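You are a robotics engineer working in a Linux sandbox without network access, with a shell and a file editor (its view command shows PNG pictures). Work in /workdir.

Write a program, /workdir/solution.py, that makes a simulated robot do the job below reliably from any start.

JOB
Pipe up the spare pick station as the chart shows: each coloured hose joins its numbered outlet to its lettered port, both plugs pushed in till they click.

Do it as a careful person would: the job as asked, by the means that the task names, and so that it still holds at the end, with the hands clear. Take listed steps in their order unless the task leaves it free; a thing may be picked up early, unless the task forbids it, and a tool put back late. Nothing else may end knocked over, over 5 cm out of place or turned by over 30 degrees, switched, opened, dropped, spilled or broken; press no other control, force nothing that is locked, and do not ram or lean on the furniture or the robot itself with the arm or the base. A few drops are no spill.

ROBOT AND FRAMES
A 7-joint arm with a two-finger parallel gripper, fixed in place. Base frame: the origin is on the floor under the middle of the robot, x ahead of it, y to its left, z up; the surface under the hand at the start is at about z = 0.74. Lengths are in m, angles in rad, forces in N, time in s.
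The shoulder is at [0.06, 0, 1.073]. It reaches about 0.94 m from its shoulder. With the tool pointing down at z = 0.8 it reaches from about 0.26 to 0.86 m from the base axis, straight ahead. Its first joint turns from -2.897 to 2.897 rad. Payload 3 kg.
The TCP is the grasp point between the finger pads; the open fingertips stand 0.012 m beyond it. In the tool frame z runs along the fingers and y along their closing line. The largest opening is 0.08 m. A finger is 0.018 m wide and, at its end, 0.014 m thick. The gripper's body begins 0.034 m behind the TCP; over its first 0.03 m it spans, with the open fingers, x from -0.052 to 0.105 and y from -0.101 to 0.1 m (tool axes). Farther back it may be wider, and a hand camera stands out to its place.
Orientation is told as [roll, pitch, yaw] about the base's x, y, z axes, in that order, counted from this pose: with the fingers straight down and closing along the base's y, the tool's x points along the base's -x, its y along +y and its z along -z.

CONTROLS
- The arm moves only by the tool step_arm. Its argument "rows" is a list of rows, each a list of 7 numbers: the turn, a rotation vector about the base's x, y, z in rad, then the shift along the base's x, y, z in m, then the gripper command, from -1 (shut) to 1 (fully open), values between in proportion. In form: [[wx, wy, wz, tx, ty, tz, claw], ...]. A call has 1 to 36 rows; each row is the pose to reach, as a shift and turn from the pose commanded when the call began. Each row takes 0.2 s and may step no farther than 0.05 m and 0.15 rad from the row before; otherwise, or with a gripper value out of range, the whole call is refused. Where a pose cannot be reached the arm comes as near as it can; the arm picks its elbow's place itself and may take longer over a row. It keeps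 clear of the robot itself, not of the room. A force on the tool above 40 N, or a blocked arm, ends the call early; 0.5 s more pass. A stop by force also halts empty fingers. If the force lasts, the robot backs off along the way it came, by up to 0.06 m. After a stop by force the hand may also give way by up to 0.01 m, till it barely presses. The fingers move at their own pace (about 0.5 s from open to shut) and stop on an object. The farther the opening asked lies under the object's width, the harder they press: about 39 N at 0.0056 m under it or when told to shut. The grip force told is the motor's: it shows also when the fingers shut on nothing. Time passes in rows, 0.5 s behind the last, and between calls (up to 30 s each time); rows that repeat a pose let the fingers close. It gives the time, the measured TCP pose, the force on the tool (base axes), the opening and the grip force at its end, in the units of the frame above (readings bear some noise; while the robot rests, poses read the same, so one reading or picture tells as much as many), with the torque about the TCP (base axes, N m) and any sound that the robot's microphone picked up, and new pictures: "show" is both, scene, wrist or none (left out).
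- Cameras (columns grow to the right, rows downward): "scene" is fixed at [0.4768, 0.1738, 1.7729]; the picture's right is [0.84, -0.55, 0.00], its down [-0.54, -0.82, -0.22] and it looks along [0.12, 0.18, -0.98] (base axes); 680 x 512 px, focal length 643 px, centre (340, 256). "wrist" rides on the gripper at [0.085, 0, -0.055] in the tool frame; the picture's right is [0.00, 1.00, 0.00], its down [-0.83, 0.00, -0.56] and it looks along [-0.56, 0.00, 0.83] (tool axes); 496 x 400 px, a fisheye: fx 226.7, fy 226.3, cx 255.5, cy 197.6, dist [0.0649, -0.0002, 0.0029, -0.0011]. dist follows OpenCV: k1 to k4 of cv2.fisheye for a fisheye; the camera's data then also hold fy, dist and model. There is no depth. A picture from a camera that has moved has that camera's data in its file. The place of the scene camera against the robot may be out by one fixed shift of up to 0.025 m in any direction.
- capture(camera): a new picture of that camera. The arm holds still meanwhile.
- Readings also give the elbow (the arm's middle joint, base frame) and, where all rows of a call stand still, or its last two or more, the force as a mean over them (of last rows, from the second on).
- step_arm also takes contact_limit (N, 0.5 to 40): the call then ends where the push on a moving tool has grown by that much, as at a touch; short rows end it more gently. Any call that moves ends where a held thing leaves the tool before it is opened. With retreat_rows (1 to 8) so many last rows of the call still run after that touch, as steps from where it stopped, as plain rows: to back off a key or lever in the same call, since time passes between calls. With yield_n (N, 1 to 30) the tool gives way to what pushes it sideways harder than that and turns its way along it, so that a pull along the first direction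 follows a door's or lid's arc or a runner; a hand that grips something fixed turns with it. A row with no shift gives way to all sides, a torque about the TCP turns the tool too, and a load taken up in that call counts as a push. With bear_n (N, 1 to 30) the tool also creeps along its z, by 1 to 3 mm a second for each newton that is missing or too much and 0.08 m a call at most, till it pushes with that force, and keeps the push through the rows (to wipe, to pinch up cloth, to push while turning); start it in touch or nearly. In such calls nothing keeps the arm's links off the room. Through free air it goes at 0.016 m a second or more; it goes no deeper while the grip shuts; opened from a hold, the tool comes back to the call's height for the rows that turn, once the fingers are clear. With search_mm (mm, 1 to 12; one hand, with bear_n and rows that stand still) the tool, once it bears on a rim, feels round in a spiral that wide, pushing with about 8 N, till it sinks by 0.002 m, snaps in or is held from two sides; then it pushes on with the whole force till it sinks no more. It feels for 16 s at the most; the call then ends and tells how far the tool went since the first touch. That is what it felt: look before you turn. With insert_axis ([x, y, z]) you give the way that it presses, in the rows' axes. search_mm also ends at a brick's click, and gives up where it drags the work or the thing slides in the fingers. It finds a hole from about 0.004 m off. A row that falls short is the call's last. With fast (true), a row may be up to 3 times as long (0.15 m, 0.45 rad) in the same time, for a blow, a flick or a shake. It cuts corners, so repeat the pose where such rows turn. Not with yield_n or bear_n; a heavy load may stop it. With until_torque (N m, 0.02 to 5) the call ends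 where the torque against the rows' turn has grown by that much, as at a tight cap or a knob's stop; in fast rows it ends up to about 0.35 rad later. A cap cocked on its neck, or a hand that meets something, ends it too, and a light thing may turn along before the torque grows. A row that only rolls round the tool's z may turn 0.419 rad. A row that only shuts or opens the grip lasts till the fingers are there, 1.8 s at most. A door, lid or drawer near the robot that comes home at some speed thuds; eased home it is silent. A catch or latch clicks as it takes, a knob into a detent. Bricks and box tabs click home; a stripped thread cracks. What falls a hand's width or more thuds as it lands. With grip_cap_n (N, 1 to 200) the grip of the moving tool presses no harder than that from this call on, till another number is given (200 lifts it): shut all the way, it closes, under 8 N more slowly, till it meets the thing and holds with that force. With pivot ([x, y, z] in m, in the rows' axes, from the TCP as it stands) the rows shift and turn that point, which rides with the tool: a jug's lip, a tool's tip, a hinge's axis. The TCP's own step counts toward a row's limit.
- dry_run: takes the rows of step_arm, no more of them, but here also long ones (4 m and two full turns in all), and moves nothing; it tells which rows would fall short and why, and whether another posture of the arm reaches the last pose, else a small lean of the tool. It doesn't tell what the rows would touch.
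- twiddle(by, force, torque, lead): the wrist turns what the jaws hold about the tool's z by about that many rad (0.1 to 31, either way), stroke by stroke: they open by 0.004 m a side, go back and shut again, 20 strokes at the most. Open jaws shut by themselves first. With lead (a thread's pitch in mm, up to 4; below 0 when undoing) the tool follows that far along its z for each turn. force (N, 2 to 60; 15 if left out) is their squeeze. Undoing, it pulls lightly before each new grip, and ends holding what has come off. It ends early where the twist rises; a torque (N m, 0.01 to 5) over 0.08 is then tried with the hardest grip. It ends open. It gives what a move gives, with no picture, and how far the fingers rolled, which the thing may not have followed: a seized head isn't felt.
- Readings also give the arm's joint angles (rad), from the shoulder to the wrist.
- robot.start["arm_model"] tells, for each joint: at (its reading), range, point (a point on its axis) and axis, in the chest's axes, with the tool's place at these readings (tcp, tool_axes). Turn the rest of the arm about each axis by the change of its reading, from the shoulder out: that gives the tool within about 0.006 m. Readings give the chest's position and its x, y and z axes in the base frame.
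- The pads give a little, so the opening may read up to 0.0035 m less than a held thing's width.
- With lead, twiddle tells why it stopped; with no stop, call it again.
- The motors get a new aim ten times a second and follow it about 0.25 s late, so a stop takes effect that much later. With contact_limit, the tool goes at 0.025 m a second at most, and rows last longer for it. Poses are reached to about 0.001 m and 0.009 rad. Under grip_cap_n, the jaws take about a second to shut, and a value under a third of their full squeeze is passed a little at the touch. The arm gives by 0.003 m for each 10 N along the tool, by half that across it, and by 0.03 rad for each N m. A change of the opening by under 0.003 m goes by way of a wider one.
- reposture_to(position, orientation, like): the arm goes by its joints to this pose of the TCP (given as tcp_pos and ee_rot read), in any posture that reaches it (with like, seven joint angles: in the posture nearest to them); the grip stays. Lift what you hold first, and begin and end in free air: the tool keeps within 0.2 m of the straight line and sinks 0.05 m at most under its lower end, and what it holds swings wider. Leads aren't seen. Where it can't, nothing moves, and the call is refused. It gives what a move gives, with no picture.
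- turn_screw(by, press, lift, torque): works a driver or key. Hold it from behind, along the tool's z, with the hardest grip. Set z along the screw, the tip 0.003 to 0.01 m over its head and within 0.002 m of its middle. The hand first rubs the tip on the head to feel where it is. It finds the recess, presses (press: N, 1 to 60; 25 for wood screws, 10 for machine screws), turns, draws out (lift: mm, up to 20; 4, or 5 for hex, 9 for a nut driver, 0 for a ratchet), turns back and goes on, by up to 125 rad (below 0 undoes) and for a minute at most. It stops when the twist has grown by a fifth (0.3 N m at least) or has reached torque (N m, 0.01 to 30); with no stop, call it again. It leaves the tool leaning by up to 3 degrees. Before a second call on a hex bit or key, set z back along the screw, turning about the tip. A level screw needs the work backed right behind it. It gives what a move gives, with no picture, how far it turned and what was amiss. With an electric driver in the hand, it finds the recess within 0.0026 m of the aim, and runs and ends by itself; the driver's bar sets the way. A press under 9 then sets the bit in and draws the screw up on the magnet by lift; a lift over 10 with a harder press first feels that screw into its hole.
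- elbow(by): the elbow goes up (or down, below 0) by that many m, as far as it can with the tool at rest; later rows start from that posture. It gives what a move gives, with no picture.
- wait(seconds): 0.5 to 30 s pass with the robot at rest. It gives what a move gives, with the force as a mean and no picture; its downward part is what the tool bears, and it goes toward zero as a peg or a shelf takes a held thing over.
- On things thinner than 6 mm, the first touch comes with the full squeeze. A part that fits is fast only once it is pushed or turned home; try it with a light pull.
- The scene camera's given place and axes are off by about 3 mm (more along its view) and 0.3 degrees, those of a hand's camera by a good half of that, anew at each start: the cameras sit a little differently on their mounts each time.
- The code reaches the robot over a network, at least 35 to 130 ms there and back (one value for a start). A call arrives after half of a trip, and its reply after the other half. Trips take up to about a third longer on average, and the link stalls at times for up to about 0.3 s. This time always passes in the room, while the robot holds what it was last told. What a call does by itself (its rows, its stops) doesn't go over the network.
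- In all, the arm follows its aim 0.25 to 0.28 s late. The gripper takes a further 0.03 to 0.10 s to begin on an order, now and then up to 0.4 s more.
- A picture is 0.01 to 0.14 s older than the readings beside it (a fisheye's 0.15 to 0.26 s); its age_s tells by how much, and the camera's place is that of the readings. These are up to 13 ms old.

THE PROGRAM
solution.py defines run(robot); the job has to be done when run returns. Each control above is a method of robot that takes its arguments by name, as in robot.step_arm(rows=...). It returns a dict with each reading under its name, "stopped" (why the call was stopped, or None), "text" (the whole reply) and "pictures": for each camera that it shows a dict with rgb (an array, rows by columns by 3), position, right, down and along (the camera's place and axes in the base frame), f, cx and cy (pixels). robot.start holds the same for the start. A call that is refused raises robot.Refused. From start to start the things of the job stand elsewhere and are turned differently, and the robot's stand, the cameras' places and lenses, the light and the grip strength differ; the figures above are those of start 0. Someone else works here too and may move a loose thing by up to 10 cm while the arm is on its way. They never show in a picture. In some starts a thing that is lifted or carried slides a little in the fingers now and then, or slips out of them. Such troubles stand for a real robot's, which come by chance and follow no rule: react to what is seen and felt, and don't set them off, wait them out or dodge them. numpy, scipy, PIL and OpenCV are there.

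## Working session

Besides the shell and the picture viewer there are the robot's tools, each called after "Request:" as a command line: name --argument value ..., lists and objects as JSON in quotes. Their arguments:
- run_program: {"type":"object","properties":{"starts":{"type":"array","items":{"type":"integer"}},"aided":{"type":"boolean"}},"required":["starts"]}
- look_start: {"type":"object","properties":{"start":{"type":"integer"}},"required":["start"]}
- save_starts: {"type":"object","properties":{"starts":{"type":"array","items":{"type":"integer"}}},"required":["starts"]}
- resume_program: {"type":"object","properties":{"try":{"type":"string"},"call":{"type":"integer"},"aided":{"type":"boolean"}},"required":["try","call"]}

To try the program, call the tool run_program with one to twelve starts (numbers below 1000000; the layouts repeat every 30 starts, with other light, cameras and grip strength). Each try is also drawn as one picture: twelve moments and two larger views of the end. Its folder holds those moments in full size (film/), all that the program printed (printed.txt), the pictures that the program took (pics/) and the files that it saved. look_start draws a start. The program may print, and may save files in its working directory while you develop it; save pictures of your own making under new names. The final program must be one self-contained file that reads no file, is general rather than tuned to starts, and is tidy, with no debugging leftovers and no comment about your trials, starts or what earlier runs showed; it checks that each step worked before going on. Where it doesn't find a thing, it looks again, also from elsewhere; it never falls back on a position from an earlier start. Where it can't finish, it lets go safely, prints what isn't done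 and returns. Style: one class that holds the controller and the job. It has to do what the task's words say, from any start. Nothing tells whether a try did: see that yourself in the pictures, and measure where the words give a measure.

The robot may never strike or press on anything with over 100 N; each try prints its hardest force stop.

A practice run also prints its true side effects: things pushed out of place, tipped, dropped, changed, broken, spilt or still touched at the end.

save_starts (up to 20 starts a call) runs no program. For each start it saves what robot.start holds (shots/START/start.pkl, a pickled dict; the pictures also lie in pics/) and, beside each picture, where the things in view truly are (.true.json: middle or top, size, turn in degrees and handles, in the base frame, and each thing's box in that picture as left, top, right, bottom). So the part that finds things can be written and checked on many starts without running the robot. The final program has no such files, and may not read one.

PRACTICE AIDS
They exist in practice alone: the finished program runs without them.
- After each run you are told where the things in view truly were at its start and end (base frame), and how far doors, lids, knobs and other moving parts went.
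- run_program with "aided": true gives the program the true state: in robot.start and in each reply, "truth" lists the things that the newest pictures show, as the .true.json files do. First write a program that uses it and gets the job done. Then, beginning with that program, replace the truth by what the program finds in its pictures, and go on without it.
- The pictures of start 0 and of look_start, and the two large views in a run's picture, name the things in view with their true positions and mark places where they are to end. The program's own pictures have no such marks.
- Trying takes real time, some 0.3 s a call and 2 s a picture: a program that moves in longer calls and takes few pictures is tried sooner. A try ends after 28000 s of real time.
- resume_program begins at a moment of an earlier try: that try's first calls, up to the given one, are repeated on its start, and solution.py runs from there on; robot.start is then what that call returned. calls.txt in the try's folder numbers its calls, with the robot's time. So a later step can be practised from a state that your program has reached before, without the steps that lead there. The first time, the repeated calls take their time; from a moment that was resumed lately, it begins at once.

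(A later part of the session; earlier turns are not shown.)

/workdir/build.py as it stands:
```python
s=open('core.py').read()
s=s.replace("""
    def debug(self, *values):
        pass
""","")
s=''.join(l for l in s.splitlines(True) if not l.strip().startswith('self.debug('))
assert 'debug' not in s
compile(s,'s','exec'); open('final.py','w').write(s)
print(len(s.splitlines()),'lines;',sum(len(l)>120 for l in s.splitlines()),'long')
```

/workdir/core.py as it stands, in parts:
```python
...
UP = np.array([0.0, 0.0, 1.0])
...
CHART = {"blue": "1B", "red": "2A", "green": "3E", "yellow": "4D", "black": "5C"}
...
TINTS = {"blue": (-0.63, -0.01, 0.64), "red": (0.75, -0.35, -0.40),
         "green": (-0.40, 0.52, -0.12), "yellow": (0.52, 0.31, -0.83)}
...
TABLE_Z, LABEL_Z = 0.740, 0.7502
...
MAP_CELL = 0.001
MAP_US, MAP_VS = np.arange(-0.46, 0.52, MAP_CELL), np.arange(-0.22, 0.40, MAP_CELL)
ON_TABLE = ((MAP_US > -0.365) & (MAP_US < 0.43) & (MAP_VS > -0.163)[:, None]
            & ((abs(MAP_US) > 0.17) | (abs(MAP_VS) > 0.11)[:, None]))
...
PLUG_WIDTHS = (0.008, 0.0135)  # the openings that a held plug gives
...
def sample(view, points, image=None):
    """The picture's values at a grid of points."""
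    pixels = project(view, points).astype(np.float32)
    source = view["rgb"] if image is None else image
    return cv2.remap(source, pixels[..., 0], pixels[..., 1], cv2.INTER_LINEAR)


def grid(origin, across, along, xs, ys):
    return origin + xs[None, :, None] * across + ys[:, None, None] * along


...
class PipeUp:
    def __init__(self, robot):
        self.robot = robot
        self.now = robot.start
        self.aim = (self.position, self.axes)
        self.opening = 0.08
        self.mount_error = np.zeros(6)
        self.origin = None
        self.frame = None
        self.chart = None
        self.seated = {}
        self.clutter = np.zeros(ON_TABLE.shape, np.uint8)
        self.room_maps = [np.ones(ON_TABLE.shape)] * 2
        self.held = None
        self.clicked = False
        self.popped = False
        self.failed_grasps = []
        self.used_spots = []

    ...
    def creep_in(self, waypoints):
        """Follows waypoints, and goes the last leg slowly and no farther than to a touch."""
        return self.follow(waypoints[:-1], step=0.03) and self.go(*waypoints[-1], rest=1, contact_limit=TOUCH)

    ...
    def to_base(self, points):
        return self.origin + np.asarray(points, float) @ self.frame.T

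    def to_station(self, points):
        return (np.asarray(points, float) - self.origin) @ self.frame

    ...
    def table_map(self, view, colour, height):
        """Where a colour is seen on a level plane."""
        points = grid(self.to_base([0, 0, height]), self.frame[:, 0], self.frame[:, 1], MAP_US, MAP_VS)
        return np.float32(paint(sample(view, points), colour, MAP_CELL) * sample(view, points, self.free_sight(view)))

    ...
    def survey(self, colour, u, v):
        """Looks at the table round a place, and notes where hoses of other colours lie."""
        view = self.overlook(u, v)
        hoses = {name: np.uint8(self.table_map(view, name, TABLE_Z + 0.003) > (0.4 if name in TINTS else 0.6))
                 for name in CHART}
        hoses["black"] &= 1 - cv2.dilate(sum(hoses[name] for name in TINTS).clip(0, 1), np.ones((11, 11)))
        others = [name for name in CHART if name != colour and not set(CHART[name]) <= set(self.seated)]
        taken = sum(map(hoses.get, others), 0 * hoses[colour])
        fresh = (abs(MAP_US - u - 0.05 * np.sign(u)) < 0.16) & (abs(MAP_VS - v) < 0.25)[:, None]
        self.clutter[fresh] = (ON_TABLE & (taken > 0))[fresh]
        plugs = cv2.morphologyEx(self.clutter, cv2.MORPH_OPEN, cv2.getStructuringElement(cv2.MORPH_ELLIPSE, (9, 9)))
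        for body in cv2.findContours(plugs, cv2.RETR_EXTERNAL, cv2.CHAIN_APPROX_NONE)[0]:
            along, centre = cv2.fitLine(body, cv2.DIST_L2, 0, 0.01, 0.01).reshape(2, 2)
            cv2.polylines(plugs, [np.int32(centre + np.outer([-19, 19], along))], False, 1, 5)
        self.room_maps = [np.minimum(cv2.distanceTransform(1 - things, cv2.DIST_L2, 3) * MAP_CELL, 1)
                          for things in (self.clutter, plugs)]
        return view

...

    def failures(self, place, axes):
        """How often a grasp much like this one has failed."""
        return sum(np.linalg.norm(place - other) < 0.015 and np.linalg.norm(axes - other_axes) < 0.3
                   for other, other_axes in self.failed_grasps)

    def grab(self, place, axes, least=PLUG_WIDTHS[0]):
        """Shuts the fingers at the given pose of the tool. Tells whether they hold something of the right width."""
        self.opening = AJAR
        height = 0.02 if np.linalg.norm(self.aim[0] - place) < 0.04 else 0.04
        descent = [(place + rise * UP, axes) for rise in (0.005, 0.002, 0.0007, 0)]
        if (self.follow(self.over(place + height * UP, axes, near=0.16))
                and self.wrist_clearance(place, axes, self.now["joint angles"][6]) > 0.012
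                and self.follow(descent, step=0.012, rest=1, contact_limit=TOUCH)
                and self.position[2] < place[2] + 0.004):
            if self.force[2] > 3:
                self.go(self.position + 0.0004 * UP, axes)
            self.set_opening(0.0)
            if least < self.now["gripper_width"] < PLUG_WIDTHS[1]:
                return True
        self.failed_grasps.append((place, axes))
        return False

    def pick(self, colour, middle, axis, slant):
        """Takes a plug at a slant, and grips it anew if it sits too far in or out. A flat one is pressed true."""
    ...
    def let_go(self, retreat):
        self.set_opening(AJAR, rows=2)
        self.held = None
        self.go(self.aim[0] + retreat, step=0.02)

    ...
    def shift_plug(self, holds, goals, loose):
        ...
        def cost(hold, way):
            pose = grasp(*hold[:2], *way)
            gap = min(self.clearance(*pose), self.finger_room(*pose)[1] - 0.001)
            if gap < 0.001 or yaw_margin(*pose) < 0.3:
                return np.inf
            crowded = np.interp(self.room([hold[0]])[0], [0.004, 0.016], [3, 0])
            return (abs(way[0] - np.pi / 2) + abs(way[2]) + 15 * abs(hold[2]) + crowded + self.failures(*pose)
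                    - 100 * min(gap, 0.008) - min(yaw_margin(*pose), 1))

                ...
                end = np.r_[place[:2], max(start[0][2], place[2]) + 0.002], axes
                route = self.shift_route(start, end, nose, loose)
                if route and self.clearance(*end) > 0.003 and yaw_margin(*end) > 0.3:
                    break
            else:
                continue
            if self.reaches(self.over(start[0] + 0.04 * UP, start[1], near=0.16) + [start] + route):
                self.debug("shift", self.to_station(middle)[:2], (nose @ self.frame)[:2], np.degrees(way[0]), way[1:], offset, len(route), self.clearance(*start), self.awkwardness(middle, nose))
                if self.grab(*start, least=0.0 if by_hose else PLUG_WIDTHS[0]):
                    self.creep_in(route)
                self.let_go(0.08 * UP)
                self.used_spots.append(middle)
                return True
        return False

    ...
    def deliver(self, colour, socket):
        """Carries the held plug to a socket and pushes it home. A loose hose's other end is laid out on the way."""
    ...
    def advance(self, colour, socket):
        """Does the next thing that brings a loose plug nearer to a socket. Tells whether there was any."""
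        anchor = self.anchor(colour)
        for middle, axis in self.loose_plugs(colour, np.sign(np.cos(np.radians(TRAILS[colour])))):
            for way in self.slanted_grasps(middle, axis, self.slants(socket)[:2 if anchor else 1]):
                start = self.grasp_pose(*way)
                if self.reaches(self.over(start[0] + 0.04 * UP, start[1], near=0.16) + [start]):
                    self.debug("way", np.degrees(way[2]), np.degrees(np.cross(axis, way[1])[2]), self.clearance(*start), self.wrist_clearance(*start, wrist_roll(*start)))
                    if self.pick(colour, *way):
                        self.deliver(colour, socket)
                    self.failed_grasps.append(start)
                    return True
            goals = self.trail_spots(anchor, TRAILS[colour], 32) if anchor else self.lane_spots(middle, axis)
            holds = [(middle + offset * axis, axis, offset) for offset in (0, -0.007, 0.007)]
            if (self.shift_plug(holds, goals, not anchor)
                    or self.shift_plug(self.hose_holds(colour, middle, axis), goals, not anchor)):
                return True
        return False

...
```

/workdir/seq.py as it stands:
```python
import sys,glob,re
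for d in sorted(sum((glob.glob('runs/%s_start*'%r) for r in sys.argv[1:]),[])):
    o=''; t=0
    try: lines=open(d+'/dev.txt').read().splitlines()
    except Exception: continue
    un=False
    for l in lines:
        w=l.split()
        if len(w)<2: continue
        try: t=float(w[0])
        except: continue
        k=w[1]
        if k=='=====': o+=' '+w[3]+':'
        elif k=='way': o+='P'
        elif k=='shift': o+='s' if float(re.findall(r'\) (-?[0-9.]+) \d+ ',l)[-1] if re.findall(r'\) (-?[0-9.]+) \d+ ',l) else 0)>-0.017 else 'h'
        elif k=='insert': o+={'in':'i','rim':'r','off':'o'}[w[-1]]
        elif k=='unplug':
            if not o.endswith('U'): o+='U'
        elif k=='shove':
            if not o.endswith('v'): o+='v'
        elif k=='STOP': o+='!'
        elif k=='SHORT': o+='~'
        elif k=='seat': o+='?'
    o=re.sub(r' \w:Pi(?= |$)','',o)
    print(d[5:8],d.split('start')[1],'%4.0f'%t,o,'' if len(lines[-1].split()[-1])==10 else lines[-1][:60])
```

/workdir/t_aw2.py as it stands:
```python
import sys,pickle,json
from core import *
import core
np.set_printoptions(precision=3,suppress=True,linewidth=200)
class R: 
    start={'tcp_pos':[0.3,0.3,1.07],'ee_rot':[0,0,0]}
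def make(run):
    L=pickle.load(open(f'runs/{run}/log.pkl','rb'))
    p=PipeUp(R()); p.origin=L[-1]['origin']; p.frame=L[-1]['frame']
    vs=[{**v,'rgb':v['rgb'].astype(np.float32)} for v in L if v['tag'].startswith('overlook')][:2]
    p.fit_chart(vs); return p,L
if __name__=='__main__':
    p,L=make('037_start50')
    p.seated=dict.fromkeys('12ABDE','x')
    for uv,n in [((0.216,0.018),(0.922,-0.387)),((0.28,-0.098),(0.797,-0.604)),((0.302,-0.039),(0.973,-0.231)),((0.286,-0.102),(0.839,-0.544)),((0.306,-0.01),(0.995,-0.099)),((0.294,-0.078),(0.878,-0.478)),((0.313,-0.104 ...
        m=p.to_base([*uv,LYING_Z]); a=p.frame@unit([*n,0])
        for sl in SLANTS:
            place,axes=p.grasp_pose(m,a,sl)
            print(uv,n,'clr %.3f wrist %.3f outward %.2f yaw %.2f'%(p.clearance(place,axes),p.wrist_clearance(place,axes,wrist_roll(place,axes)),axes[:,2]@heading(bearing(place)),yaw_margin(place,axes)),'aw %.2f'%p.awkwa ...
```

```bash
cd /workdir && cp core.py core_v11.py && python3 seq.py 039; grep "leant\|STOP\|REFUSED\|Trace" runs/039*/dev.txt | cut -c6-190; awk '/===== green E/{f=1} f{print}' runs/039_start109/dev.txt | grep -v " dry \| try \|pull\|back\|eased" | cut -c1-170 | head -50
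```

```text
039 107  745  1:sPi 4:PPi C:Piv 
039 108  994  1:sPi 2:sPi E:sPi 3:sPi 5:sPi C:ProPi 
039 109 2358  D:sPi E:P!P!s!s!s!s!s! E:s!P!s!s!s!s!s! E:P!s!s!s!s!s!s! 3:P!s!s!s!s!s!!s! 3:s!s!s!s!P!s!!s! 3:s!s!s!s!s!s!P! 5:sPi 2357.7 seated 12ABD45C
039 111  785  1:sPi E:hPi 3:PsPi 
039 113  697  1:sPi 
039 115  758  1:sPi A:Piv C:sP!i 
039 117  812  1:sPi 2:PrrroPi A:PPi D:sPi C:ssPi 
039 118  718  1:sPi B:sPi 3:Prri 4:PPrri C:sPi 
039 119  748  1:sPi D:sPi 4:Prri 
039 120  804  D:sPi E:sPrri 3:hPi~ 4:Pi~ 5:Prri 
039 75  712  E:sPi 3:PPi~ 4:Prri~ 5:Pi~ 
039 91  835  1:sPi A:PrrrroPi E:sPi 3:Pi~ 5:Pi~ 
039_start109/dev.txt: 383.2    STOP stopped in row 5: the force on the tool changed by as much as was asked; the commanded pose now lies on the ro
039_start109/dev.txt: 423.1    STOP stopped in row 4: the force on the tool changed by as much as was asked; the commanded pose now lies on the ro
039_start109/dev.txt: 464.6    STOP stopped in row 4: the force on the tool passed its limit at 40 N (the readings are from after the stop); the c
039_start109/dev.txt: 505.9    STOP stopped in row 5: the force on the tool changed by as much as was asked; the commanded pose now lies on the ro
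039_start109/dev.txt: 546.2    STOP stopped in row 5: the force on the tool changed by as much as was asked; the commanded pose now lies on the ro
039_start109/dev.txt: 588.9    STOP stopped in row 5: the force on the tool changed by as much as was asked; the commanded pose now lies on the ro
039_start109/dev.txt: 631.5    STOP stopped in row 4: the force on the tool changed by as much as was asked; the commanded pose now lies on the ro
039_start109/dev.txt: 673.4    STOP stopped in row 5: the force on the tool changed by as much as was asked; the commanded pose now lies on the ro
039_start109/dev.txt: 713.9    STOP stopped in row 4: the force on the tool changed by as much as was asked; the commanded pose now lies on the ro
039_start109/dev.txt: 756.0    STOP stopped in row 5: the force on the tool changed by as much as was asked; the commanded pose now lies on the ro
039_start109/dev.txt: 798.8    STOP stopped in row 5: the force on the tool changed by as much as was asked; the commanded pose now lies on the ro
039_start109/dev.txt: 841.9    STOP stopped in row 5: the force on the tool changed by as much as was asked; the commanded pose now lies on the ro
039_start109/dev.txt: 886.2    STOP stopped in row 5: the force on the tool changed by as much as was asked; the commanded pose now lies on the ro
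039_start109/dev.txt: 935.8    STOP stopped in row 5: the force on the tool changed by as much as was asked; the commanded pose now lies on the ro
039_start109/dev.txt: 971.2    STOP stopped in row 4: the force on the tool changed by as much as was asked; the commanded pose now lies on the ro
039_start109/dev.txt:1012.9    STOP stopped in row 4: the force on the tool changed by as much as was asked; the commanded pose now lies on the ro
039_start109/dev.txt:1053.4    STOP stopped in row 5: the force on the tool changed by as much as was asked; the commanded pose now lies on the ro
039_start109/dev.txt:1094.6    STOP stopped in row 6: the force on the tool passed its limit at 40 N (the readings are from after the stop); the c
039_start109/dev.txt:1136.6    STOP stopped in row 6: the force on the tool changed by as much as was asked; the commanded pose now lies on the ro
039_start109/dev.txt:1180.0    STOP stopped in row 6: the force on the tool changed by as much as was asked; the commanded pose now lies on the ro
039_start109/dev.txt:1229.5    STOP stopped in row 5: the force on the tool changed by as much as was asked; the commanded pose now lies on the ro
039_start109/dev.txt:1265.0    STOP stopped in row 4: the force on the tool changed by as much as was asked; the commanded pose now lies on the ro
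039_start109/dev.txt:1305.1    STOP stopped in row 4: the force on the tool changed by as much as was asked; the commanded pose now lies on the ro
039_start109/dev.txt:1345.8    STOP stopped in row 5: the force on the tool changed by as much as was asked; the commanded pose now lies on the ro
039_start109/dev.txt:1386.7    STOP stopped in row 5: the force on the tool passed its limit at 40 N (the readings are from after the stop); the c
039_start109/dev.txt:1428.8    STOP stopped in row 6: the force on the tool changed by as much as was asked; the commanded pose now lies on the ro
039_start109/dev.txt:1470.2    STOP stopped in row 4: the force on the tool changed by as much as was asked; the commanded pose now lies on the ro
039_start109/dev.txt:1473.6    STOP stopped in row 1: the arm was blocked (arm near the robot's body); the commanded pose is now the measured one
039_start109/dev.txt:1516.9    STOP stopped in row 5: the force on the tool changed by as much as was asked; the commanded pose now lies on the ro
039_start109/dev.txt:1555.0    STOP stopped in row 4: the force on the tool passed its limit at 40 N (the readings are from after the stop); the c
039_start109/dev.txt:1595.6    STOP stopped in row 4: the force on the tool passed its limit at 40 N (the readings are from after the stop); the c
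039_start109/dev.txt:1636.2    STOP stopped in row 5: the force on the tool changed by as much as was asked; the commanded pose now lies on the ro
039_start109/dev.txt:1676.6    STOP stopped in row 5: the force on the tool changed by as much as was asked; the commanded pose now lies on the ro
039_start109/dev.txt:1715.6    STOP stopped in row 4: the force on the tool changed by as much as was asked; the commanded pose now lies on the ro
039_start109/dev.txt:1757.9    STOP stopped in row 5: the force on the tool changed by as much as was asked; the commanded pose now lies on the ro
039_start109/dev.txt:1761.0    STOP stopped in row 1: the arm was blocked (arm near the robot's body); the commanded pose is now the measured one
039_start109/dev.txt:1804.8    STOP stopped in row 5: the force on the tool changed by as much as was asked; the commanded pose now lies on the ro
039_start109/dev.txt:1843.2    STOP stopped in row 6: the force on the tool changed by as much as was asked; the commanded pose now lies on the ro
039_start109/dev.txt:1883.4    STOP stopped in row 5: the force on the tool changed by as much as was asked; the commanded pose now lies on the ro
039_start109/dev.txt:1924.0    STOP stopped in row 4: the force on the tool changed by as much as was asked; the commanded pose now lies on the ro
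039_start109/dev.txt:1965.4    STOP stopped in row 6: the force on the tool changed by as much as was asked; the commanded pose now lies on the ro
039_start109/dev.txt:2008.0    STOP stopped in row 5: the force on the tool changed by as much as was asked; the commanded pose now lies on the ro
039_start109/dev.txt:2058.0    STOP stopped in row 5: the force on the tool changed by as much as was asked; the commanded pose now lies on the ro
039_start109/dev.txt:2093.3    STOP stopped in row 4: the force on the tool changed by as much as was asked; the commanded pose now lies on the ro
039_start115/dev.txt: 724.5    STOP stopped in row 3: the force on the tool passed its limit at 40 N (the readings are from after the stop); the c
 353.9 ===== green E
 357.3 plugs green 0.2400 0.0300 ()
 367.7 plugs green -0.2400 0.0300 (([-0.332  0.178] [-0.092  0.996]) ([-0.281 -0.096] [ 0.1   -0.995]))
 378.1 measure green | err [ 1.4 -0.1  0.3] yaw 0.3 z 0.7463 pitch 0.0 lk 0.95 | err [ 1.5 -0.2  0.9] yaw 0.7 z 0.7471 pitch -3.5 lk 0.95
 378.1 ways (0.7700)
 378.1 way 44.0000 0.0000 0.0051 0.1008
 383.2    STOP stopped in row 5: the force on the tool changed by as much as was asked; the commanded pose now lies on the ro
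 383.2    KEY ((stopped in row 5 the force on the tool changed by as much as was asked; the c))
 394.4 plugs green 0.2400 0.0300 ()
 408.4 plugs green -0.2400 0.0300 (([-0.331  0.177] [-0.108  0.994]) ([-0.281 -0.097] [ 0.117 -0.993]))
 418.3 measure green | err [ 1.4 -0.1  0.3] yaw -0.1 z 0.7463 pitch 0.0 lk 0.96 | err [ 1.5 -0.1  0.4] yaw -0.4 z 0.7464 pitch 1.7 lk 0.96
 418.3 ways (1.5900)
 418.3 way 44.0000 -21.2522 0.0104 0.0969
 423.1    STOP stopped in row 4: the force on the tool changed by as much as was asked; the commanded pose now lies on the ro
 423.1    KEY ((stopped in row 4 the force on the tool changed by as much as was asked; the c))
 434.8 plugs green 0.2400 0.0300 ()
 449.1 plugs green -0.2400 0.0300 (([-0.331  0.178] [-0.104  0.995]) ([-0.281 -0.097] [ 0.1   -0.995]))
 458.5 measure green | err [ 1.5 -0.1  0.3] yaw 0.3 z 0.7463 pitch 0.0 lk 0.95 | err [ 1.6 -0.2  0.6] yaw 0.3 z 0.7467 pitch -1.4 lk 0.95
 458.5 ways ()
 458.5 shift [-0.23 -0.04] [ 0.259 -0.966] 90.0000 (False 0) 0 4 0.0162 0.1824
 464.6    STOP stopped in row 4: the force on the tool passed its limit at 40 N (the readings are from after the stop); the c
 464.6    KEY ((stops so far 1, the hardest at 40 N))
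 475.7 plugs green 0.2400 0.0300 ()
 490.0 plugs green -0.2400 0.0300 (([-0.331  0.177] [-0.1    0.995]) ([-0.28  -0.097] [ 0.125 -0.992]))
 499.7 measure green | err [1.5 0.1 0.3] yaw 0.5 z 0.7463 pitch 0.0 lk 0.95 | err [1.5 0.1 0.6] yaw 0.5 z 0.7467 pitch -3.1 lk 0.95
 499.7 ways ()
 499.7 shift [-0.245  0.   ] [-0. -1.] 90.0000 (False -0.2500) 0 4 0.0164 0.1824
 505.9    STOP stopped in row 5: the force on the tool changed by as much as was asked; the commanded pose now lies on the ro
 516.5 plugs green 0.2400 0.0300 ()
 530.4 plugs green -0.2400 0.0300 (([-0.332  0.178] [-0.109  0.994]) ([-0.281 -0.097] [ 0.111 -0.994]))
 540.1 measure green | err [ 1.5 -0.   0.3] yaw 0.6 z 0.7463 pitch 0.0 lk 0.94 | err [ 1.8 -0.1  1.2] yaw 0.4 z 0.7472 pitch -0.5 lk 0.95
 540.1 ways ()
 540.1 shift [-0.23 -0.07] [ 0.574 -0.819] 90.0000 (False 0.2500) 0 4 0.0172 0.1824
 546.2    STOP stopped in row 5: the force on the tool changed by as much as was asked; the commanded pose now lies on the ro
 557.4 plugs green 0.2400 0.0300 ()
 571.7 plugs green -0.2400 0.0300 (([-0.332  0.178] [-0.108  0.994]) ([-0.281 -0.097] [ 0.094 -0.996]))
 581.4 measure green | err [ 1.4 -0.   0.3] yaw 0.5 z 0.7463 pitch 0.0 lk 0.95 | err [ 1.5 -0.   0.8] yaw 0.8 z 0.7468 pitch -1.7 lk 0.95
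 581.4 ways ()
 581.4 shift [-0.305 -0.1  ] [-0.574 -0.819] 75.0000 (False 0) 0 4 0.0119 0.1824
 588.9    STOP stopped in row 5: the force on the tool changed by as much as was asked; the commanded pose now lies on the ro
 600.0 plugs green 0.2400 0.0300 ()
 613.7 plugs green -0.2400 0.0300 (([-0.331  0.178] [-0.087  0.996]) ([-0.281 -0.096] [ 0.11  -0.994]))
 623.2 measure green | err [ 1.1 -0.4  0.3] yaw 1.0 z 0.7463 pitch 0.0 lk 0.96 | err [ 1.2 -0.4  0.5] yaw 0.9 z 0.7465 pitch -0.9 lk 0.96
 623.2 ways ()
 623.2 shift [-0.305 -0.07 ] [-0.574 -0.819] 105.0000 (False 0) 0 4 0.0193 0.2660
 631.5    STOP stopped in row 4: the force on the tool changed by as much as was asked; the commanded pose now lies on the ro
 634.2 ===== green E
 643.6 plugs green 0.2400 0.0300 ()
 657.7 plugs green -0.2400 0.0300 (([-0.331  0.178] [-0.092  0.996]) ([-0.281 -0.097] [ 0.113 -0.994]))
 667.1 measure green | err [1.8 0.4 0.3] yaw 0.9 z 0.7463 pitch 0.0 lk 0.95 | err [ 1.7  0.4 -0.2] yaw 0.7 z 0.7459 pitch -0.8 lk 0.95
```

```bash
cd /workdir && grep -E "^ *[0-9]+\.[0-9] " runs/039_start109/calls_dev.txt | awk '$1>365 && $1<395 || $1>455 && $1<470 || $1>498 && $1<510' | cut -c1-170; grep -A14 "^ 383.2" runs/039_start109/calls_dev.txt | cut -c1-500 | tail -13; echo ---115; grep -E "^ *[0-9]+\.[0-9] " runs/039_start115/calls_dev.txt | awk '$1>714 && $1<732' | cut -c1-170;  awk '$1>700 && $1<745' runs/039_start115/dev.txt | grep -v " dry \| try " | cut -c1-170
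```

```text
 367.7 16 [-0.233  0.031  0.97 ] F [0.1, -0.4, -1.2] w 0.0192 q [ 0.21 -0.2   0.66  2.54  0.78  0.87  1.1 ] {}
 375.0 24 [-0.336 -0.092  0.929] F [0.8, -0.3, -0.2] w 0.0192 q [ 0.66 -0.22  0.67  2.63  0.3   0.94  0.22] {}
 376.4 4 [-0.338 -0.092  0.845] F [-1.1, 0.0, -0.4] w 0.0192 q [0.63 0.08 0.69 2.66 0.1  0.65 0.36] {}
 378.1 5 [-0.227 -0.08   0.844] F [-0.4, 0.0, 0.6] w 0.0192 q [ 0.49 -0.02  0.56  2.76  0.09  0.65  0.1 ] {}
 380.9 5 [-0.282 -0.091  0.797] F [-1.1, -1.2, 0.3] w 0.0192 q [ 0.59  0.49  0.52  2.33 -0.07  1.18  0.3 ] {}
 383.2 8 [-0.283 -0.088  0.766] F [0.3, -0.5, 2.4] w 0.0191 q [ 0.61  0.58  0.49  2.3  -0.11  1.12  0.32] {'contact_limit': 12}
 384.1 2 [-0.283 -0.089  0.766] F [0.31, -0.02, 0.76] w 0.0193 q [ 0.61  0.58  0.49  2.3  -0.11  1.12  0.32] {}
 385.3 3 [-0.283 -0.089  0.816] F [0.1, -0.6, 0.0] w 0.0193 q [ 0.58  0.44  0.54  2.34 -0.04  1.22  0.28] {}
 387.3 7 [-0.283 -0.089  1.04 ] F [0.2, 1.4, 0.3] w 0.0193 q [ 0.5  -0.08  0.61  2.23  0.18  1.77  0.14] {}
 394.4 23 [0.233 0.03  0.97 ] F [0.1, 0.0, -0.4] w 0.0193 q [ 1.4   0.35 -1.28  2.33 -0.08  0.44 -2.1 ] {}
 455.4 24 [-0.337 -0.093  0.928] F [0.1, -0.8, -0.7] w 0.0194 q [ 0.69 -0.21  0.64  2.63  0.28  0.95  0.22] {}
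 456.8 4 [-0.337 -0.093  0.846] F [0.5, 0.3, -1.8] w 0.0194 q [0.66 0.07 0.66 2.67 0.12 0.66 0.34] {}
 458.5 5 [-0.226 -0.082  0.845] F [0.5, 0.8, 0.6] w 0.0194 q [ 0.52 -0.02  0.53  2.77  0.09  0.65  0.1 ] {}
 462.4 3 [-0.281 -0.097  0.797] F [-0.3, -0.2, -1.4] w 0.0194 q [ 0.74  0.15  0.37  2.87 -0.44  0.15  0.64] {}
 464.6 7 [-0.282 -0.097  0.763] F [0.4, 0.1, -0.4] w 0.0194 q [ 0.97  0.3   0.09  2.82 -0.67  0.04  0.81] {'contact_limit': 12}
 465.6 2 [-0.282 -0.096  0.763] F [-0.12, -0.1, 0.36] w 0.0193 q [ 0.97  0.3   0.09  2.82 -0.67  0.04  0.81] {}
 467.0 4 [-0.282 -0.097  0.842] F [-0.7, 0.5, 0.3] w 0.0192 q [ 0.57 -0.09  0.72  2.92  0.22  0.29  0.16] {}
 468.8 6 [-0.282 -0.097  1.041] F [0.1, 0.2, -0.8] w 0.0192 q [ 0.73 -0.71  0.48  2.74  0.36  1.08  0.02] {}
 499.7 5 [-0.226 -0.081  0.844] F [-0.1, -0.8, 0.6] w 0.0192 q [ 0.52 -0.02  0.53  2.77  0.08  0.64  0.07] {}
 503.6 4 [-0.281 -0.097  0.796] F [0.9, 0.1, -1.3] w 0.0192 q [ 0.76  0.15  0.36  2.88 -0.39  0.14  0.83] {}
 505.9 7 [-0.282 -0.097  0.763] F [-1.0, -1.8, 4.0] w 0.0192 q [ 1.02  0.29  0.06  2.82 -0.62  0.03  1.03] {'contact_limit': 12}
 506.9 2 [-0.282 -0.097  0.763] F [-0.13, 0.22, 0.81] w 0.0192 q [ 1.01  0.29  0.06  2.83 -0.62  0.03  1.03] {}
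 508.3 4 [-0.281 -0.097  0.843] F [-0.9, 0.8, -0.8] w 0.0192 q [ 0.65 -0.09  0.63  2.92  0.19  0.3   0.44] {}
 385.3 3 [-0.283 -0.089  0.816] F [0.1, -0.6, 0.0] w 0.0193 q [ 0.58  0.44  0.54  2.34 -0.04  1.22  0.28] {}
 387.3 7 [-0.283 -0.089  1.04 ] F [0.2, 1.4, 0.3] w 0.0193 q [ 0.5  -0.08  0.61  2.23  0.18  1.77  0.14] {}
 394.4 23 [0.233 0.03  0.97 ] F [0.1, 0.0, -0.4] w 0.0193 q [ 1.4   0.35 -1.28  2.33 -0.08  0.44 -2.1 ] {}
 396.5 3 [0.233 0.03  1.039] F [-0.5, 0.3, 0.1] w 0.0193 q [ 1.75  0.24 -1.64  2.27 -0.2   0.61 -2.06] {}
 405.4 24 [-0.137  0.03   1.039] F [-0.5, -0.2, 0.0] w 0.0193 q [ 0.2  -0.37  0.57  2.48  0.23  0.98  0.74] {}
 408.4 12 [-0.233  0.029  0.971] F [0.2, 1.0, -0.2] w 0.0193 q [ 0.25 -0.2   0.63  2.55  0.77  0.87  1.12] {}
 415.2 24 [-0.337 -0.094  0.929] F [-0.4, 0.0, -0.6] w 0.0193 q [ 0.69 -0.22  0.64  2.63  0.28  0.94  0.21] {}
 416.6 4 [-0.337 -0.094  0.845] F [-0.1, -0.1, -0.3] w 0.0193 q [0.66 0.07 0.66 2.67 0.1  0.66 0.33] {}
 418.3 5 [-0.226 -0.08   0.845] F [-0.5, 0.1, -0.7] w 0.0193 q [ 0.52 -0.02  0.53  2.76  0.08  0.65  0.08] {}
 420.9 7 [-0.281 -0.09   0.795] F [0.5, 0.3, -0.2] w 0.0193 q [0.52 0.45 0.49 2.41 0.18 1.06 0.38] {}
 423.1 7 [-0.282 -0.089  0.766] F [-0.6, 0.2, 3.5] w 0.0193 q [0.55 0.54 0.46 2.38 0.15 1.   0.38] {'contact_limit': 12}
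 424.1 2 [-0.282 -0.089  0.766] F [-0.03, -0.16, 1.23] w 0.0191 q [0.54 0.54 0.47 2.38 0.15 1.01 0.38] {}
 425.3 3 [-0.282 -0.088  0.816] F [-0.6, -1.6, -0.5] w 0.0194 q [0.5  0.39 0.51 2.41 0.21 1.11 0.36] {}
---115
 714.8 5 [0.231 0.029 0.843] F [-0.01, -0.06, 0.05] w 0.019 q [ 0.34  0.45 -0.01  2.13 -0.49  0.48 -1.69] {}
 718.3 4 [ 0.243 -0.017  0.798] F [-0.18, 0.33, 0.15] w 0.019 q [ 0.83  0.56 -0.53  2.22 -1.31  0.32 -0.81] {}
 722.0 8 [ 0.241 -0.025  0.755] F [-0.06, 0.01, -0.14] w 0.019 q [ 0.84  0.69 -0.54  2.17 -1.41  0.28 -0.65] {'contact_limit': 12}
 723.4 3 [ 0.241 -0.025  0.755] F [0.05, 0.3, -0.01] w 0.0105 q [ 0.84  0.69 -0.54  2.17 -1.41  0.28 -0.65] {}
 724.5 3 [ 0.241 -0.023  0.755] F [-3.83, -0.51, 6.74] w 0.0105 q [ 0.83  0.69 -0.54  2.16 -1.4   0.27 -0.66] {}
 725.2 1 [ 0.242 -0.022  0.759] F [0.6, -0.5, -0.2] w 0.0105 q [ 0.83  0.68 -0.54  2.17 -1.4   0.28 -0.67] {}
 728.0 9 [ 0.151 -0.013  0.939] F [0.3, 0.0, -1.0] w 0.0105 q [ 0.4   0.11  0.01  2.3  -0.01  0.73 -2.04] {}
 708.4 plugs black 0.2400 0.0300 (([ 0.247 -0.022] [0.996 0.095]))
 714.8 measure black | err [ 1.  -0.6  0.3] yaw -1.6 z 0.7463 pitch 0.0 lk 0.96 | err [ 0.7 -0.6 -0.6] yaw -1.4 z 0.7453 pitch 1.3 lk 0.97
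 714.8 measure black | err [3.2 0.7 0.3] yaw 1.3 z 0.7463 pitch 0.0 lk 0.75 | err [ 3.1  0.7 -0.5] yaw 1.1 z 0.7457 pitch -4.2 lk 0.76
 714.8 ways (1.5900 0.8500 1.2100 1.2000 1.3900 1.3400 1.2000 1.8500)
 714.8 way 51.0000 0.0000 0.0070 0.0941
 724.5    STOP stopped in row 3: the force on the tool passed its limit at 40 N (the readings are from after the stop); the c
 724.5    KEY ((stops so far 1, the hardest at 40 N) (stopped in row 3 the force on the tool passed its limit at 40 N (the readings))
 724.5 flat True -0.0011 [-3.83 -0.51  6.74]
 725.2 gauge black -0.0011 0.6649 off -0.0 True true shift [-0.7  0.3 -0. ] w 0.0105 tilt 89
 728.0 lean 285 0 0
 737.1 gauge black 0.0001 0.8419 off -0.0 True true shift [ 0.5 -0.  -0.2] w 0.0105 tilt 1
```

```bash
cd /workdir && cat > t_aw4.py <<'EOF'
from t_aw2 import *
run=sys.argv[1]; t0=float(sys.argv[2]); colour=sys.argv[3]; side=float(sys.argv[4])
p,L=make(run)
v=[v for v in L if v['tag'].startswith('overlook') and v['t']>=t0][0]
cl=[c for c in L if c['tag'].startswith('close') and c['t']>=t0][:2]
v={**v,'rgb':v['rgb'].astype(np.float32)}
p.seated=v['seated']; p.overlook=lambda u,w:v
p.survey(colour,0.24*side,0.03)
pts=grid(p.to_base([0,0,TABLE_Z+.003]),p.frame[:,0],p.frame[:,1],MAP_US,MAP_VS)
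img=sample(v,pts).clip(0,255).astype(np.uint8)
ov=img.copy(); ov[p.clutter>0]=(255,0,255); ov[p.room_maps[1]==0]=(255,0,0)
sl=(slice(40,440),slice(50,300)) if side<0 else (slice(40,440),slice(620,870))
top=np.hstack([img[sl][::-1],ov[sl][::-1]]); 
top=cv2.resize(top,(992,794))
cv2.imwrite('v/b.png',np.vstack([top[250:],np.hstack([c['rgb'] for c in cl])])[...,::-1])
for t in cl[0]['truth']:
    if 'plug' in t['name']: print(t['name'],p.to_station(t['centre']),t['yaw'])
EOF
python3 t_aw4.py 039_start109 360 green -1
```

```text
blue hose plug [-0.075 -0.051  0.806] -118.0
blue hose plug [-0.08   0.049  0.809] 112.0
red hose plug [-0.13  -0.051  0.806] -125.0
red hose plug [-0.04   0.049  0.808] 112.0
green hose plug [-0.332  0.179  0.746] -40.0
green hose plug [-0.281 -0.098  0.746] -38.0
yellow hose plug [0.225 0.071 0.748] -118.0
yellow hose plug [ 0.07  -0.049  0.802] -10.0
black hose plug [-0.275  0.182  0.746] -44.0
black hose plug [-0.268 -0.102  0.746] -44.0
```

View /workdir/v/b.png

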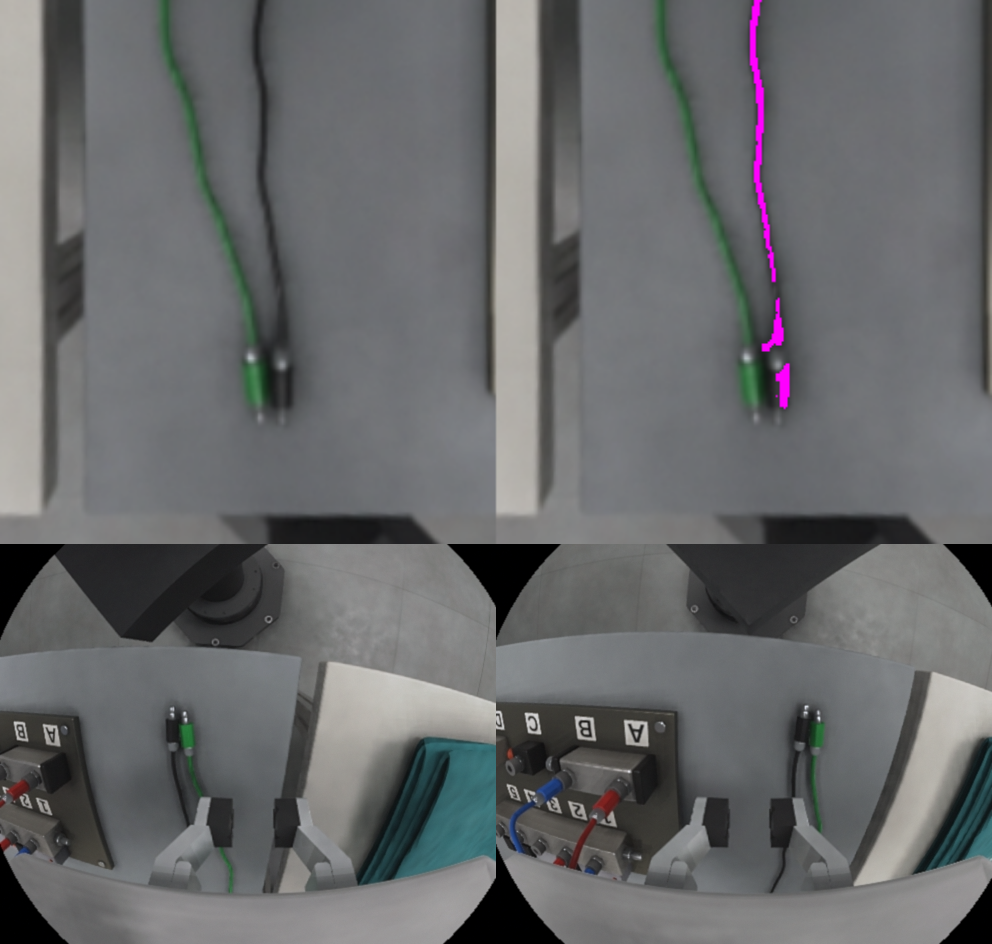

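```bash
cd /workdir && cat > t_nb.py <<'EOF'
import glob,sys,pickle
from multiprocessing import Pool
from t_aw2 import *
ELL=lambda n:cv2.getStructuringElement(cv2.MORPH_ELLIPSE,(n,n))
def variants(h,raw,others,tint):
    out={}
    taken=sum((h[n] for n in others),0*tint).clip(0,1)*ON_TABLE
    out['now']=cv2.morphologyEx(np.uint8(taken),cv2.MORPH_OPEN,ELL(9))
    out['o7']=cv2.morphologyEx(np.uint8(taken),cv2.MORPH_OPEN,ELL(7))
    for g in (7,11):
      for o in (7,9):
        b=raw&cv2.dilate(h['black'],np.ones((g,g)))&(1-tint)
        t=sum(((b if n=='black' else h[n]) for n in others),0*tint).clip(0,1)*ON_TABLE
        out['g%d o%d'%(g,o)]=cv2.morphologyEx(np.uint8(t),cv2.MORPH_OPEN,ELL(o))
    return out
def one(d):
    p,L=make(d[5:]); res=[]
    dev=[l.split() for l in open(d+'/dev.txt') if ' plugs ' in l]
    seen=set()
    for v in L:
        if not v['tag'].startswith('overlook'): continue
        w=[w for w in dev if abs(float(w[0])-v['t'])<0.3]
        if not w: continue
        colour,u,vv=w[0][2],float(w[0][3]),float(w[0][4])
        key=(colour,u,vv,tuple(v['seated']))
        if key in seen: continue
        seen.add(key)
        v={**v,'rgb':v['rgb'].astype(np.float32)}
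        h={n:np.uint8(p.table_map(v,n,TABLE_Z+.003)>(0.4 if n in TINTS else .6)) for n in CHART}
        raw=h['black'].copy(); tint=sum(h[n] for n in TINTS).clip(0,1)
        h['black']&=1-cv2.dilate(tint,np.ones((11,11)))
        others=[n for n in CHART if n!=colour and not set(CHART[n])<=set(v['seated'])]
        fresh=(abs(MAP_US-u-0.05*np.sign(u))<0.16)&(abs(MAP_VS-vv)<0.25)[:,None]
        T=[(t['name'].split()[0],p.to_station(t['centre'])) for t in v['truth'] if 'plug' in t['name'] and t['centre'][2]<.765]
        cell=lambda q:(int(round((q[1]-MAP_VS[0])/MAP_CELL)),int(round((q[0]-MAP_US[0])/MAP_CELL)))
        for name,m in variants(h,raw,others,tint).items():
            m=m*fresh; dist=cv2.distanceTransform(np.uint8(1-m),cv2.DIST_L2,3)
            for c,q in T:
                j,i=cell(q)
                if not(0<=j<len(MAP_VS) and 0<=i<len(MAP_US) and fresh[j,i] and ON_TABLE[j,i]): continue
                near=min([np.linalg.norm(q-q2) for c2,q2 in T if q2 is not q]+[1])
                if c in others: res.append((name,'miss' if dist[j,i]>7 else 'hit',c,near<0.03,d,v['t']))
                elif c==colour and near>0.045: res.append((name,'false' if dist[j,i]<20 else 'ok',c,False,d,v['t']))
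    return res
if __name__=='__main__':
    R=sum(Pool(4).map(one,sorted(glob.glob('runs/03[789]_*'))),[])
    from collections import Counter
    for name in dict.fromkeys(r[0] for r in R):
        C=Counter((r[1],r[2]=='black',r[3]) for r in R if r[0]==name)
        print('%-7s'%name,'black miss %d/%d near-miss %d/%d | colour miss %d/%d | false at own %d/%d'%(C['miss',1,0],C['miss',1,0]+C['hit',1,0],C['miss',1,1],C['miss',1,1]+C['hit',1,1],C['miss',0,0]+C['miss',0,1],sum(C[a,0,b] for a in('miss','hit') for b in (0,1)),C['false',0,0]+C['false',1,0],sum(C[a,b,0] for a in('false','ok') for b in (0,1))))
    pickle.dump(R,open('nb.pkl','wb'))
EOF
nproc; time python3 t_nb.py
```

```text
2
now     black miss 117/347 near-miss 5/13 | colour miss 6/502 | false at own 0/489
o7      black miss 81/347 near-miss 1/13 | colour miss 5/502 | false at own 2/489
g7 o7   black miss 78/347 near-miss 1/13 | colour miss 5/502 | false at own 6/489
g7 o9   black miss 115/347 near-miss 3/13 | colour miss 6/502 | false at own 0/489
g11 o7  black miss 78/347 near-miss 1/13 | colour miss 5/502 | false at own 13/489
g11 o9  black miss 114/347 near-miss 3/13 | colour miss 6/502 | false at own 1/489
real	3m43.146s
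user	6m12.748s
sys	1m7.259s
```

```bash
cd /workdir && cat > t_nb2.py <<'EOF'
from t_aw2 import *
R=pickle.load(open('nb.pkl','rb'))
M=sorted({(r[4],r[5]) for r in R if r[0]=='o7' and r[1]=='miss' and r[2]=='black'})
print(len(M), len({m[0] for m in M}))
import random; random.seed(1); random.shuffle(M)
tiles=[]; cache={}
for d,t in sorted(M[:14]):
    L=cache.get(d) or pickle.load(open(d+'/log.pkl','rb')); cache={d:L}
    p=PipeUp(R0:=type('R',(),{'start':{'tcp_pos':[0.3,0.3,1.07],'ee_rot':[0,0,0]}})()); p.origin=L[-1]['origin']; p.frame=L[-1]['frame']
    v=[v for v in L if v['t']==t][0]; v={**v,'rgb':v['rgb'].astype(np.float32)}
    img=sample(v,grid(p.to_base([0,0,TABLE_Z+.003]),p.frame[:,0],p.frame[:,1],MAP_US,MAP_VS)); b=p.table_map(v,'black',TABLE_Z+.003)
    for tr in v['truth']:
        if tr['name']=='black hose plug':
            q=p.to_station(tr['centre']); j,i=int((q[1]-MAP_VS[0])/.001),int((q[0]-MAP_US[0])/.001)
            if 30<j<len(MAP_VS)-30:
                a=(img[j-30:j+30,i-30:i+30]*1.5).clip(0,255); m=b[j-30:j+30,i-30:i+30]
                o=np.dstack([(m>.6)*255,(m>.45)*255,m*255])
                tile=cv2.resize(np.hstack([a,o]).astype(np.uint8),None,fx=2,fy=2); cv2.putText(tile,'%s %.2f %.2f'%(d[-3:],*q[:2]),(2,12),0,.4,(255,255,0)); tiles.append(tile)
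tiles=tiles[:28]
while len(tiles)%4: tiles.append(0*tiles[0])
cv2.imwrite('v/b.png',np.vstack([np.hstack(tiles[k:k+4]) for k in range(0,len(tiles),4)])[...,::-1])
EOF
python3 t_nb2.py
```

```text
80 24
```

View /workdir/v/b.png

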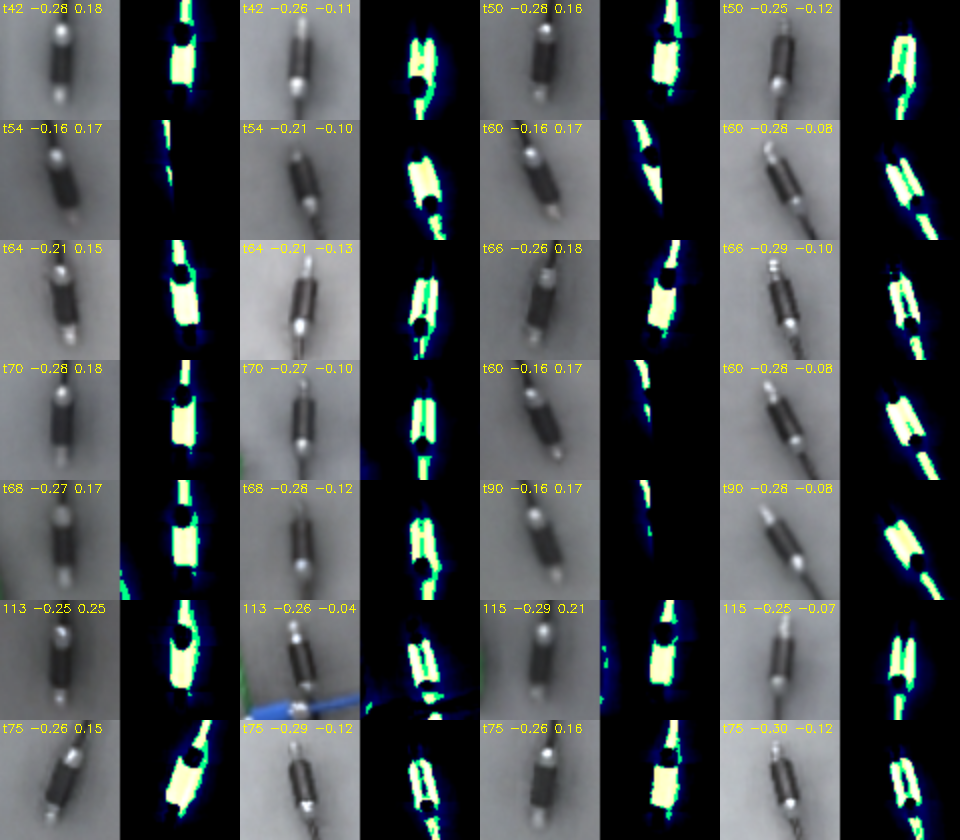

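```bash
cd /workdir && python3 - <<'EOF'
s=open('t_nb.py').read()
a=s.index("    out['o7']="); b=s.index("    return out")
s=s[:a]+'''    for c in (5,):
      closed=cv2.morphologyEx(raw,cv2.MORPH_CLOSE,np.ones((c,c)))
      for dl in (5,7,11):
        b=closed&(1-cv2.dilate(tint,np.ones((dl,dl))))
        t=sum(((b if n=='black' else h[n]) for n in others),0*tint).clip(0,1)*ON_TABLE
        for o in (7,9): out['c%d d%d o%d'%(c,dl,o)]=cv2.morphologyEx(np.uint8(t),cv2.MORPH_OPEN,ELL(o))
'''+s[b:]
s=s.replace("Pool(4)","Pool(2)")
open('t_nb.py','w').write(s)
EOF
time python3 t_nb.py; python3 - <<'EOF'
import pickle
R=pickle.load(open('/workdir/nb.pkl','rb'))
for n in dict.fromkeys(r[0] for r in R):
    print(n,[(r[4][5:],r[5]) for r in R if r[0]==n and r[1]=='miss' and r[3] and r[2]=='black'][:5], '| false',[(r[2],r[4][5:],r[5]) for r in R if r[0]==n and r[1]=='false'][:4])
EOF
```

```text
now     black miss 117/347 near-miss 5/13 | colour miss 6/502 | false at own 0/489
c5 d5 o7 black miss 21/347 near-miss 0/13 | colour miss 5/502 | false at own 6/489
c5 d5 o9 black miss 27/347 near-miss 0/13 | colour miss 6/502 | false at own 1/489
c5 d7 o7 black miss 21/347 near-miss 0/13 | colour miss 5/502 | false at own 4/489
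c5 d7 o9 black miss 30/347 near-miss 1/13 | colour miss 6/502 | false at own 0/489
c5 d11 o7 black miss 24/347 near-miss 0/13 | colour miss 5/502 | false at own 2/489
c5 d11 o9 black miss 30/347 near-miss 3/13 | colour miss 6/502 | false at own 0/489
now [('039_start109', 367.7), ('039_start117', 286.9), ('039_start117', 359.7), ('039_start119', 149.8), ('039_start119', 290.7)] | false []
c5 d5 o7 [] | false [('blue', '037_start62', 299.1), ('blue', '038_start65', 304.9), ('blue', '038_start75', 245.5), ('blue', '038_start76', 49.3)]
c5 d5 o9 [] | false [('green', '039_start117', 502.2)]
c5 d7 o7 [] | false [('blue', '037_start62', 299.1), ('blue', '038_start65', 304.9), ('red', '038_start76', 235.2), ('green', '039_start117', 502.2)]
c5 d7 o9 [('039_start119', 290.7)] | false []
c5 d11 o7 [] | false [('blue', '038_start65', 304.9), ('red', '038_start76', 235.2)]
c5 d11 o9 [('039_start109', 367.7), ('039_start119', 149.8), ('039_start119', 290.7)] | false []
real	3m18.592s
user	5m20.396s
sys	0m50.264s
```

```bash
cd /workdir && python3 - <<'EOF'
s=open('/workdir/core.py').read()
def rep(a,b,n=1):
    global s
    assert s.count(a)==n,(a,s.count(a))
    s=s.replace(a,b)
rep('''        hoses["black"] &= 1 - cv2.dilate(''','''        hoses["black"] = cv2.morphologyEx(hoses["black"], cv2.MORPH_CLOSE, np.ones((5, 5)))
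        hoses["black"] &= 1 - cv2.dilate(''')
rep('cv2.getStructuringElement(cv2.MORPH_ELLIPSE, (9, 9))','cv2.getStructuringElement(cv2.MORPH_ELLIPSE, (7, 7))')
rep('''        """How often a grasp much like this one has failed."""
        return sum(np.linalg.norm(place - other) < 0.015 and np.linalg.norm(axes - other_axes) < 0.3
                   for other, other_axes in self.failed_grasps)
''','''        """How often a grasp has failed at a place, turned ones counting half. Infinite once it isn't worth a try."""
        count = sum(1.0 if np.linalg.norm(axes - other_axes) < 0.3 else 0.5
                    for other, other_axes in self.failed_grasps if np.linalg.norm(place - other) < 0.018)
        return count if count < 1.5 else np.inf
''')
rep('''                    if self.pick(colour, *way):
                        self.deliver(colour, socket)
                    self.failed_grasps.append(start)
                    return True
''','''                    if self.pick(colour, *way):
                        self.deliver(colour, socket)
                    self.failed_grasps.append(start)
                    return True
''')
rep('''            if least < self.now["gripper_width"] < PLUG_WIDTHS[1]:
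                return True
        self.failed_grasps.append((place, axes))
        return False
''','''            return least < self.now["gripper_width"] < PLUG_WIDTHS[1]
        return False
''')
rep('''                if self.grab(*start, least=0.0 if by_hose else PLUG_WIDTHS[0]):
                    self.creep_in(route)
                self.let_go(0.08 * UP)
''','''                if self.grab(*start, least=0.0 if by_hose else PLUG_WIDTHS[0]):
                    self.creep_in(route)
                self.let_go(0.08 * UP)
                self.failed_grasps.append(start)
''')
s=s.replace('failed_grasps','tried_grasps').replace('def failures(','def tries(').replace('self.failures(','self.tries(')
rep('"""How often a grasp has failed at a place, turned ones counting half. Infinite once it isn\'t worth a try."""','"""How often a grasp has been tried at a place, turned ones counting half; infinite once that is too often."""')
open('/workdir/core.py','w').write(s)
EOF
grep -n "tried_grasps\|self.tries" core.py; python3 build.py
```

```text
248:        self.tried_grasps = []
858:                    for other, other_axes in self.tried_grasps if np.linalg.norm(place - other) < 0.018)
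934:            return (abs(way[0] - np.pi / 2) + abs(way[2]) + 15 * abs(hold[2]) + crowded + self.tries(*pose)
957:                self.tried_grasps.append(start)
1175:            awkward = self.awkwardness(*way) + 0.4 * self.tries(*self.grasp_pose(*way))
1195:                    self.tried_grasps.append(start)
1223:        self.tried_grasps, self.used_spots = [], []
1244 lines; 0 long
```

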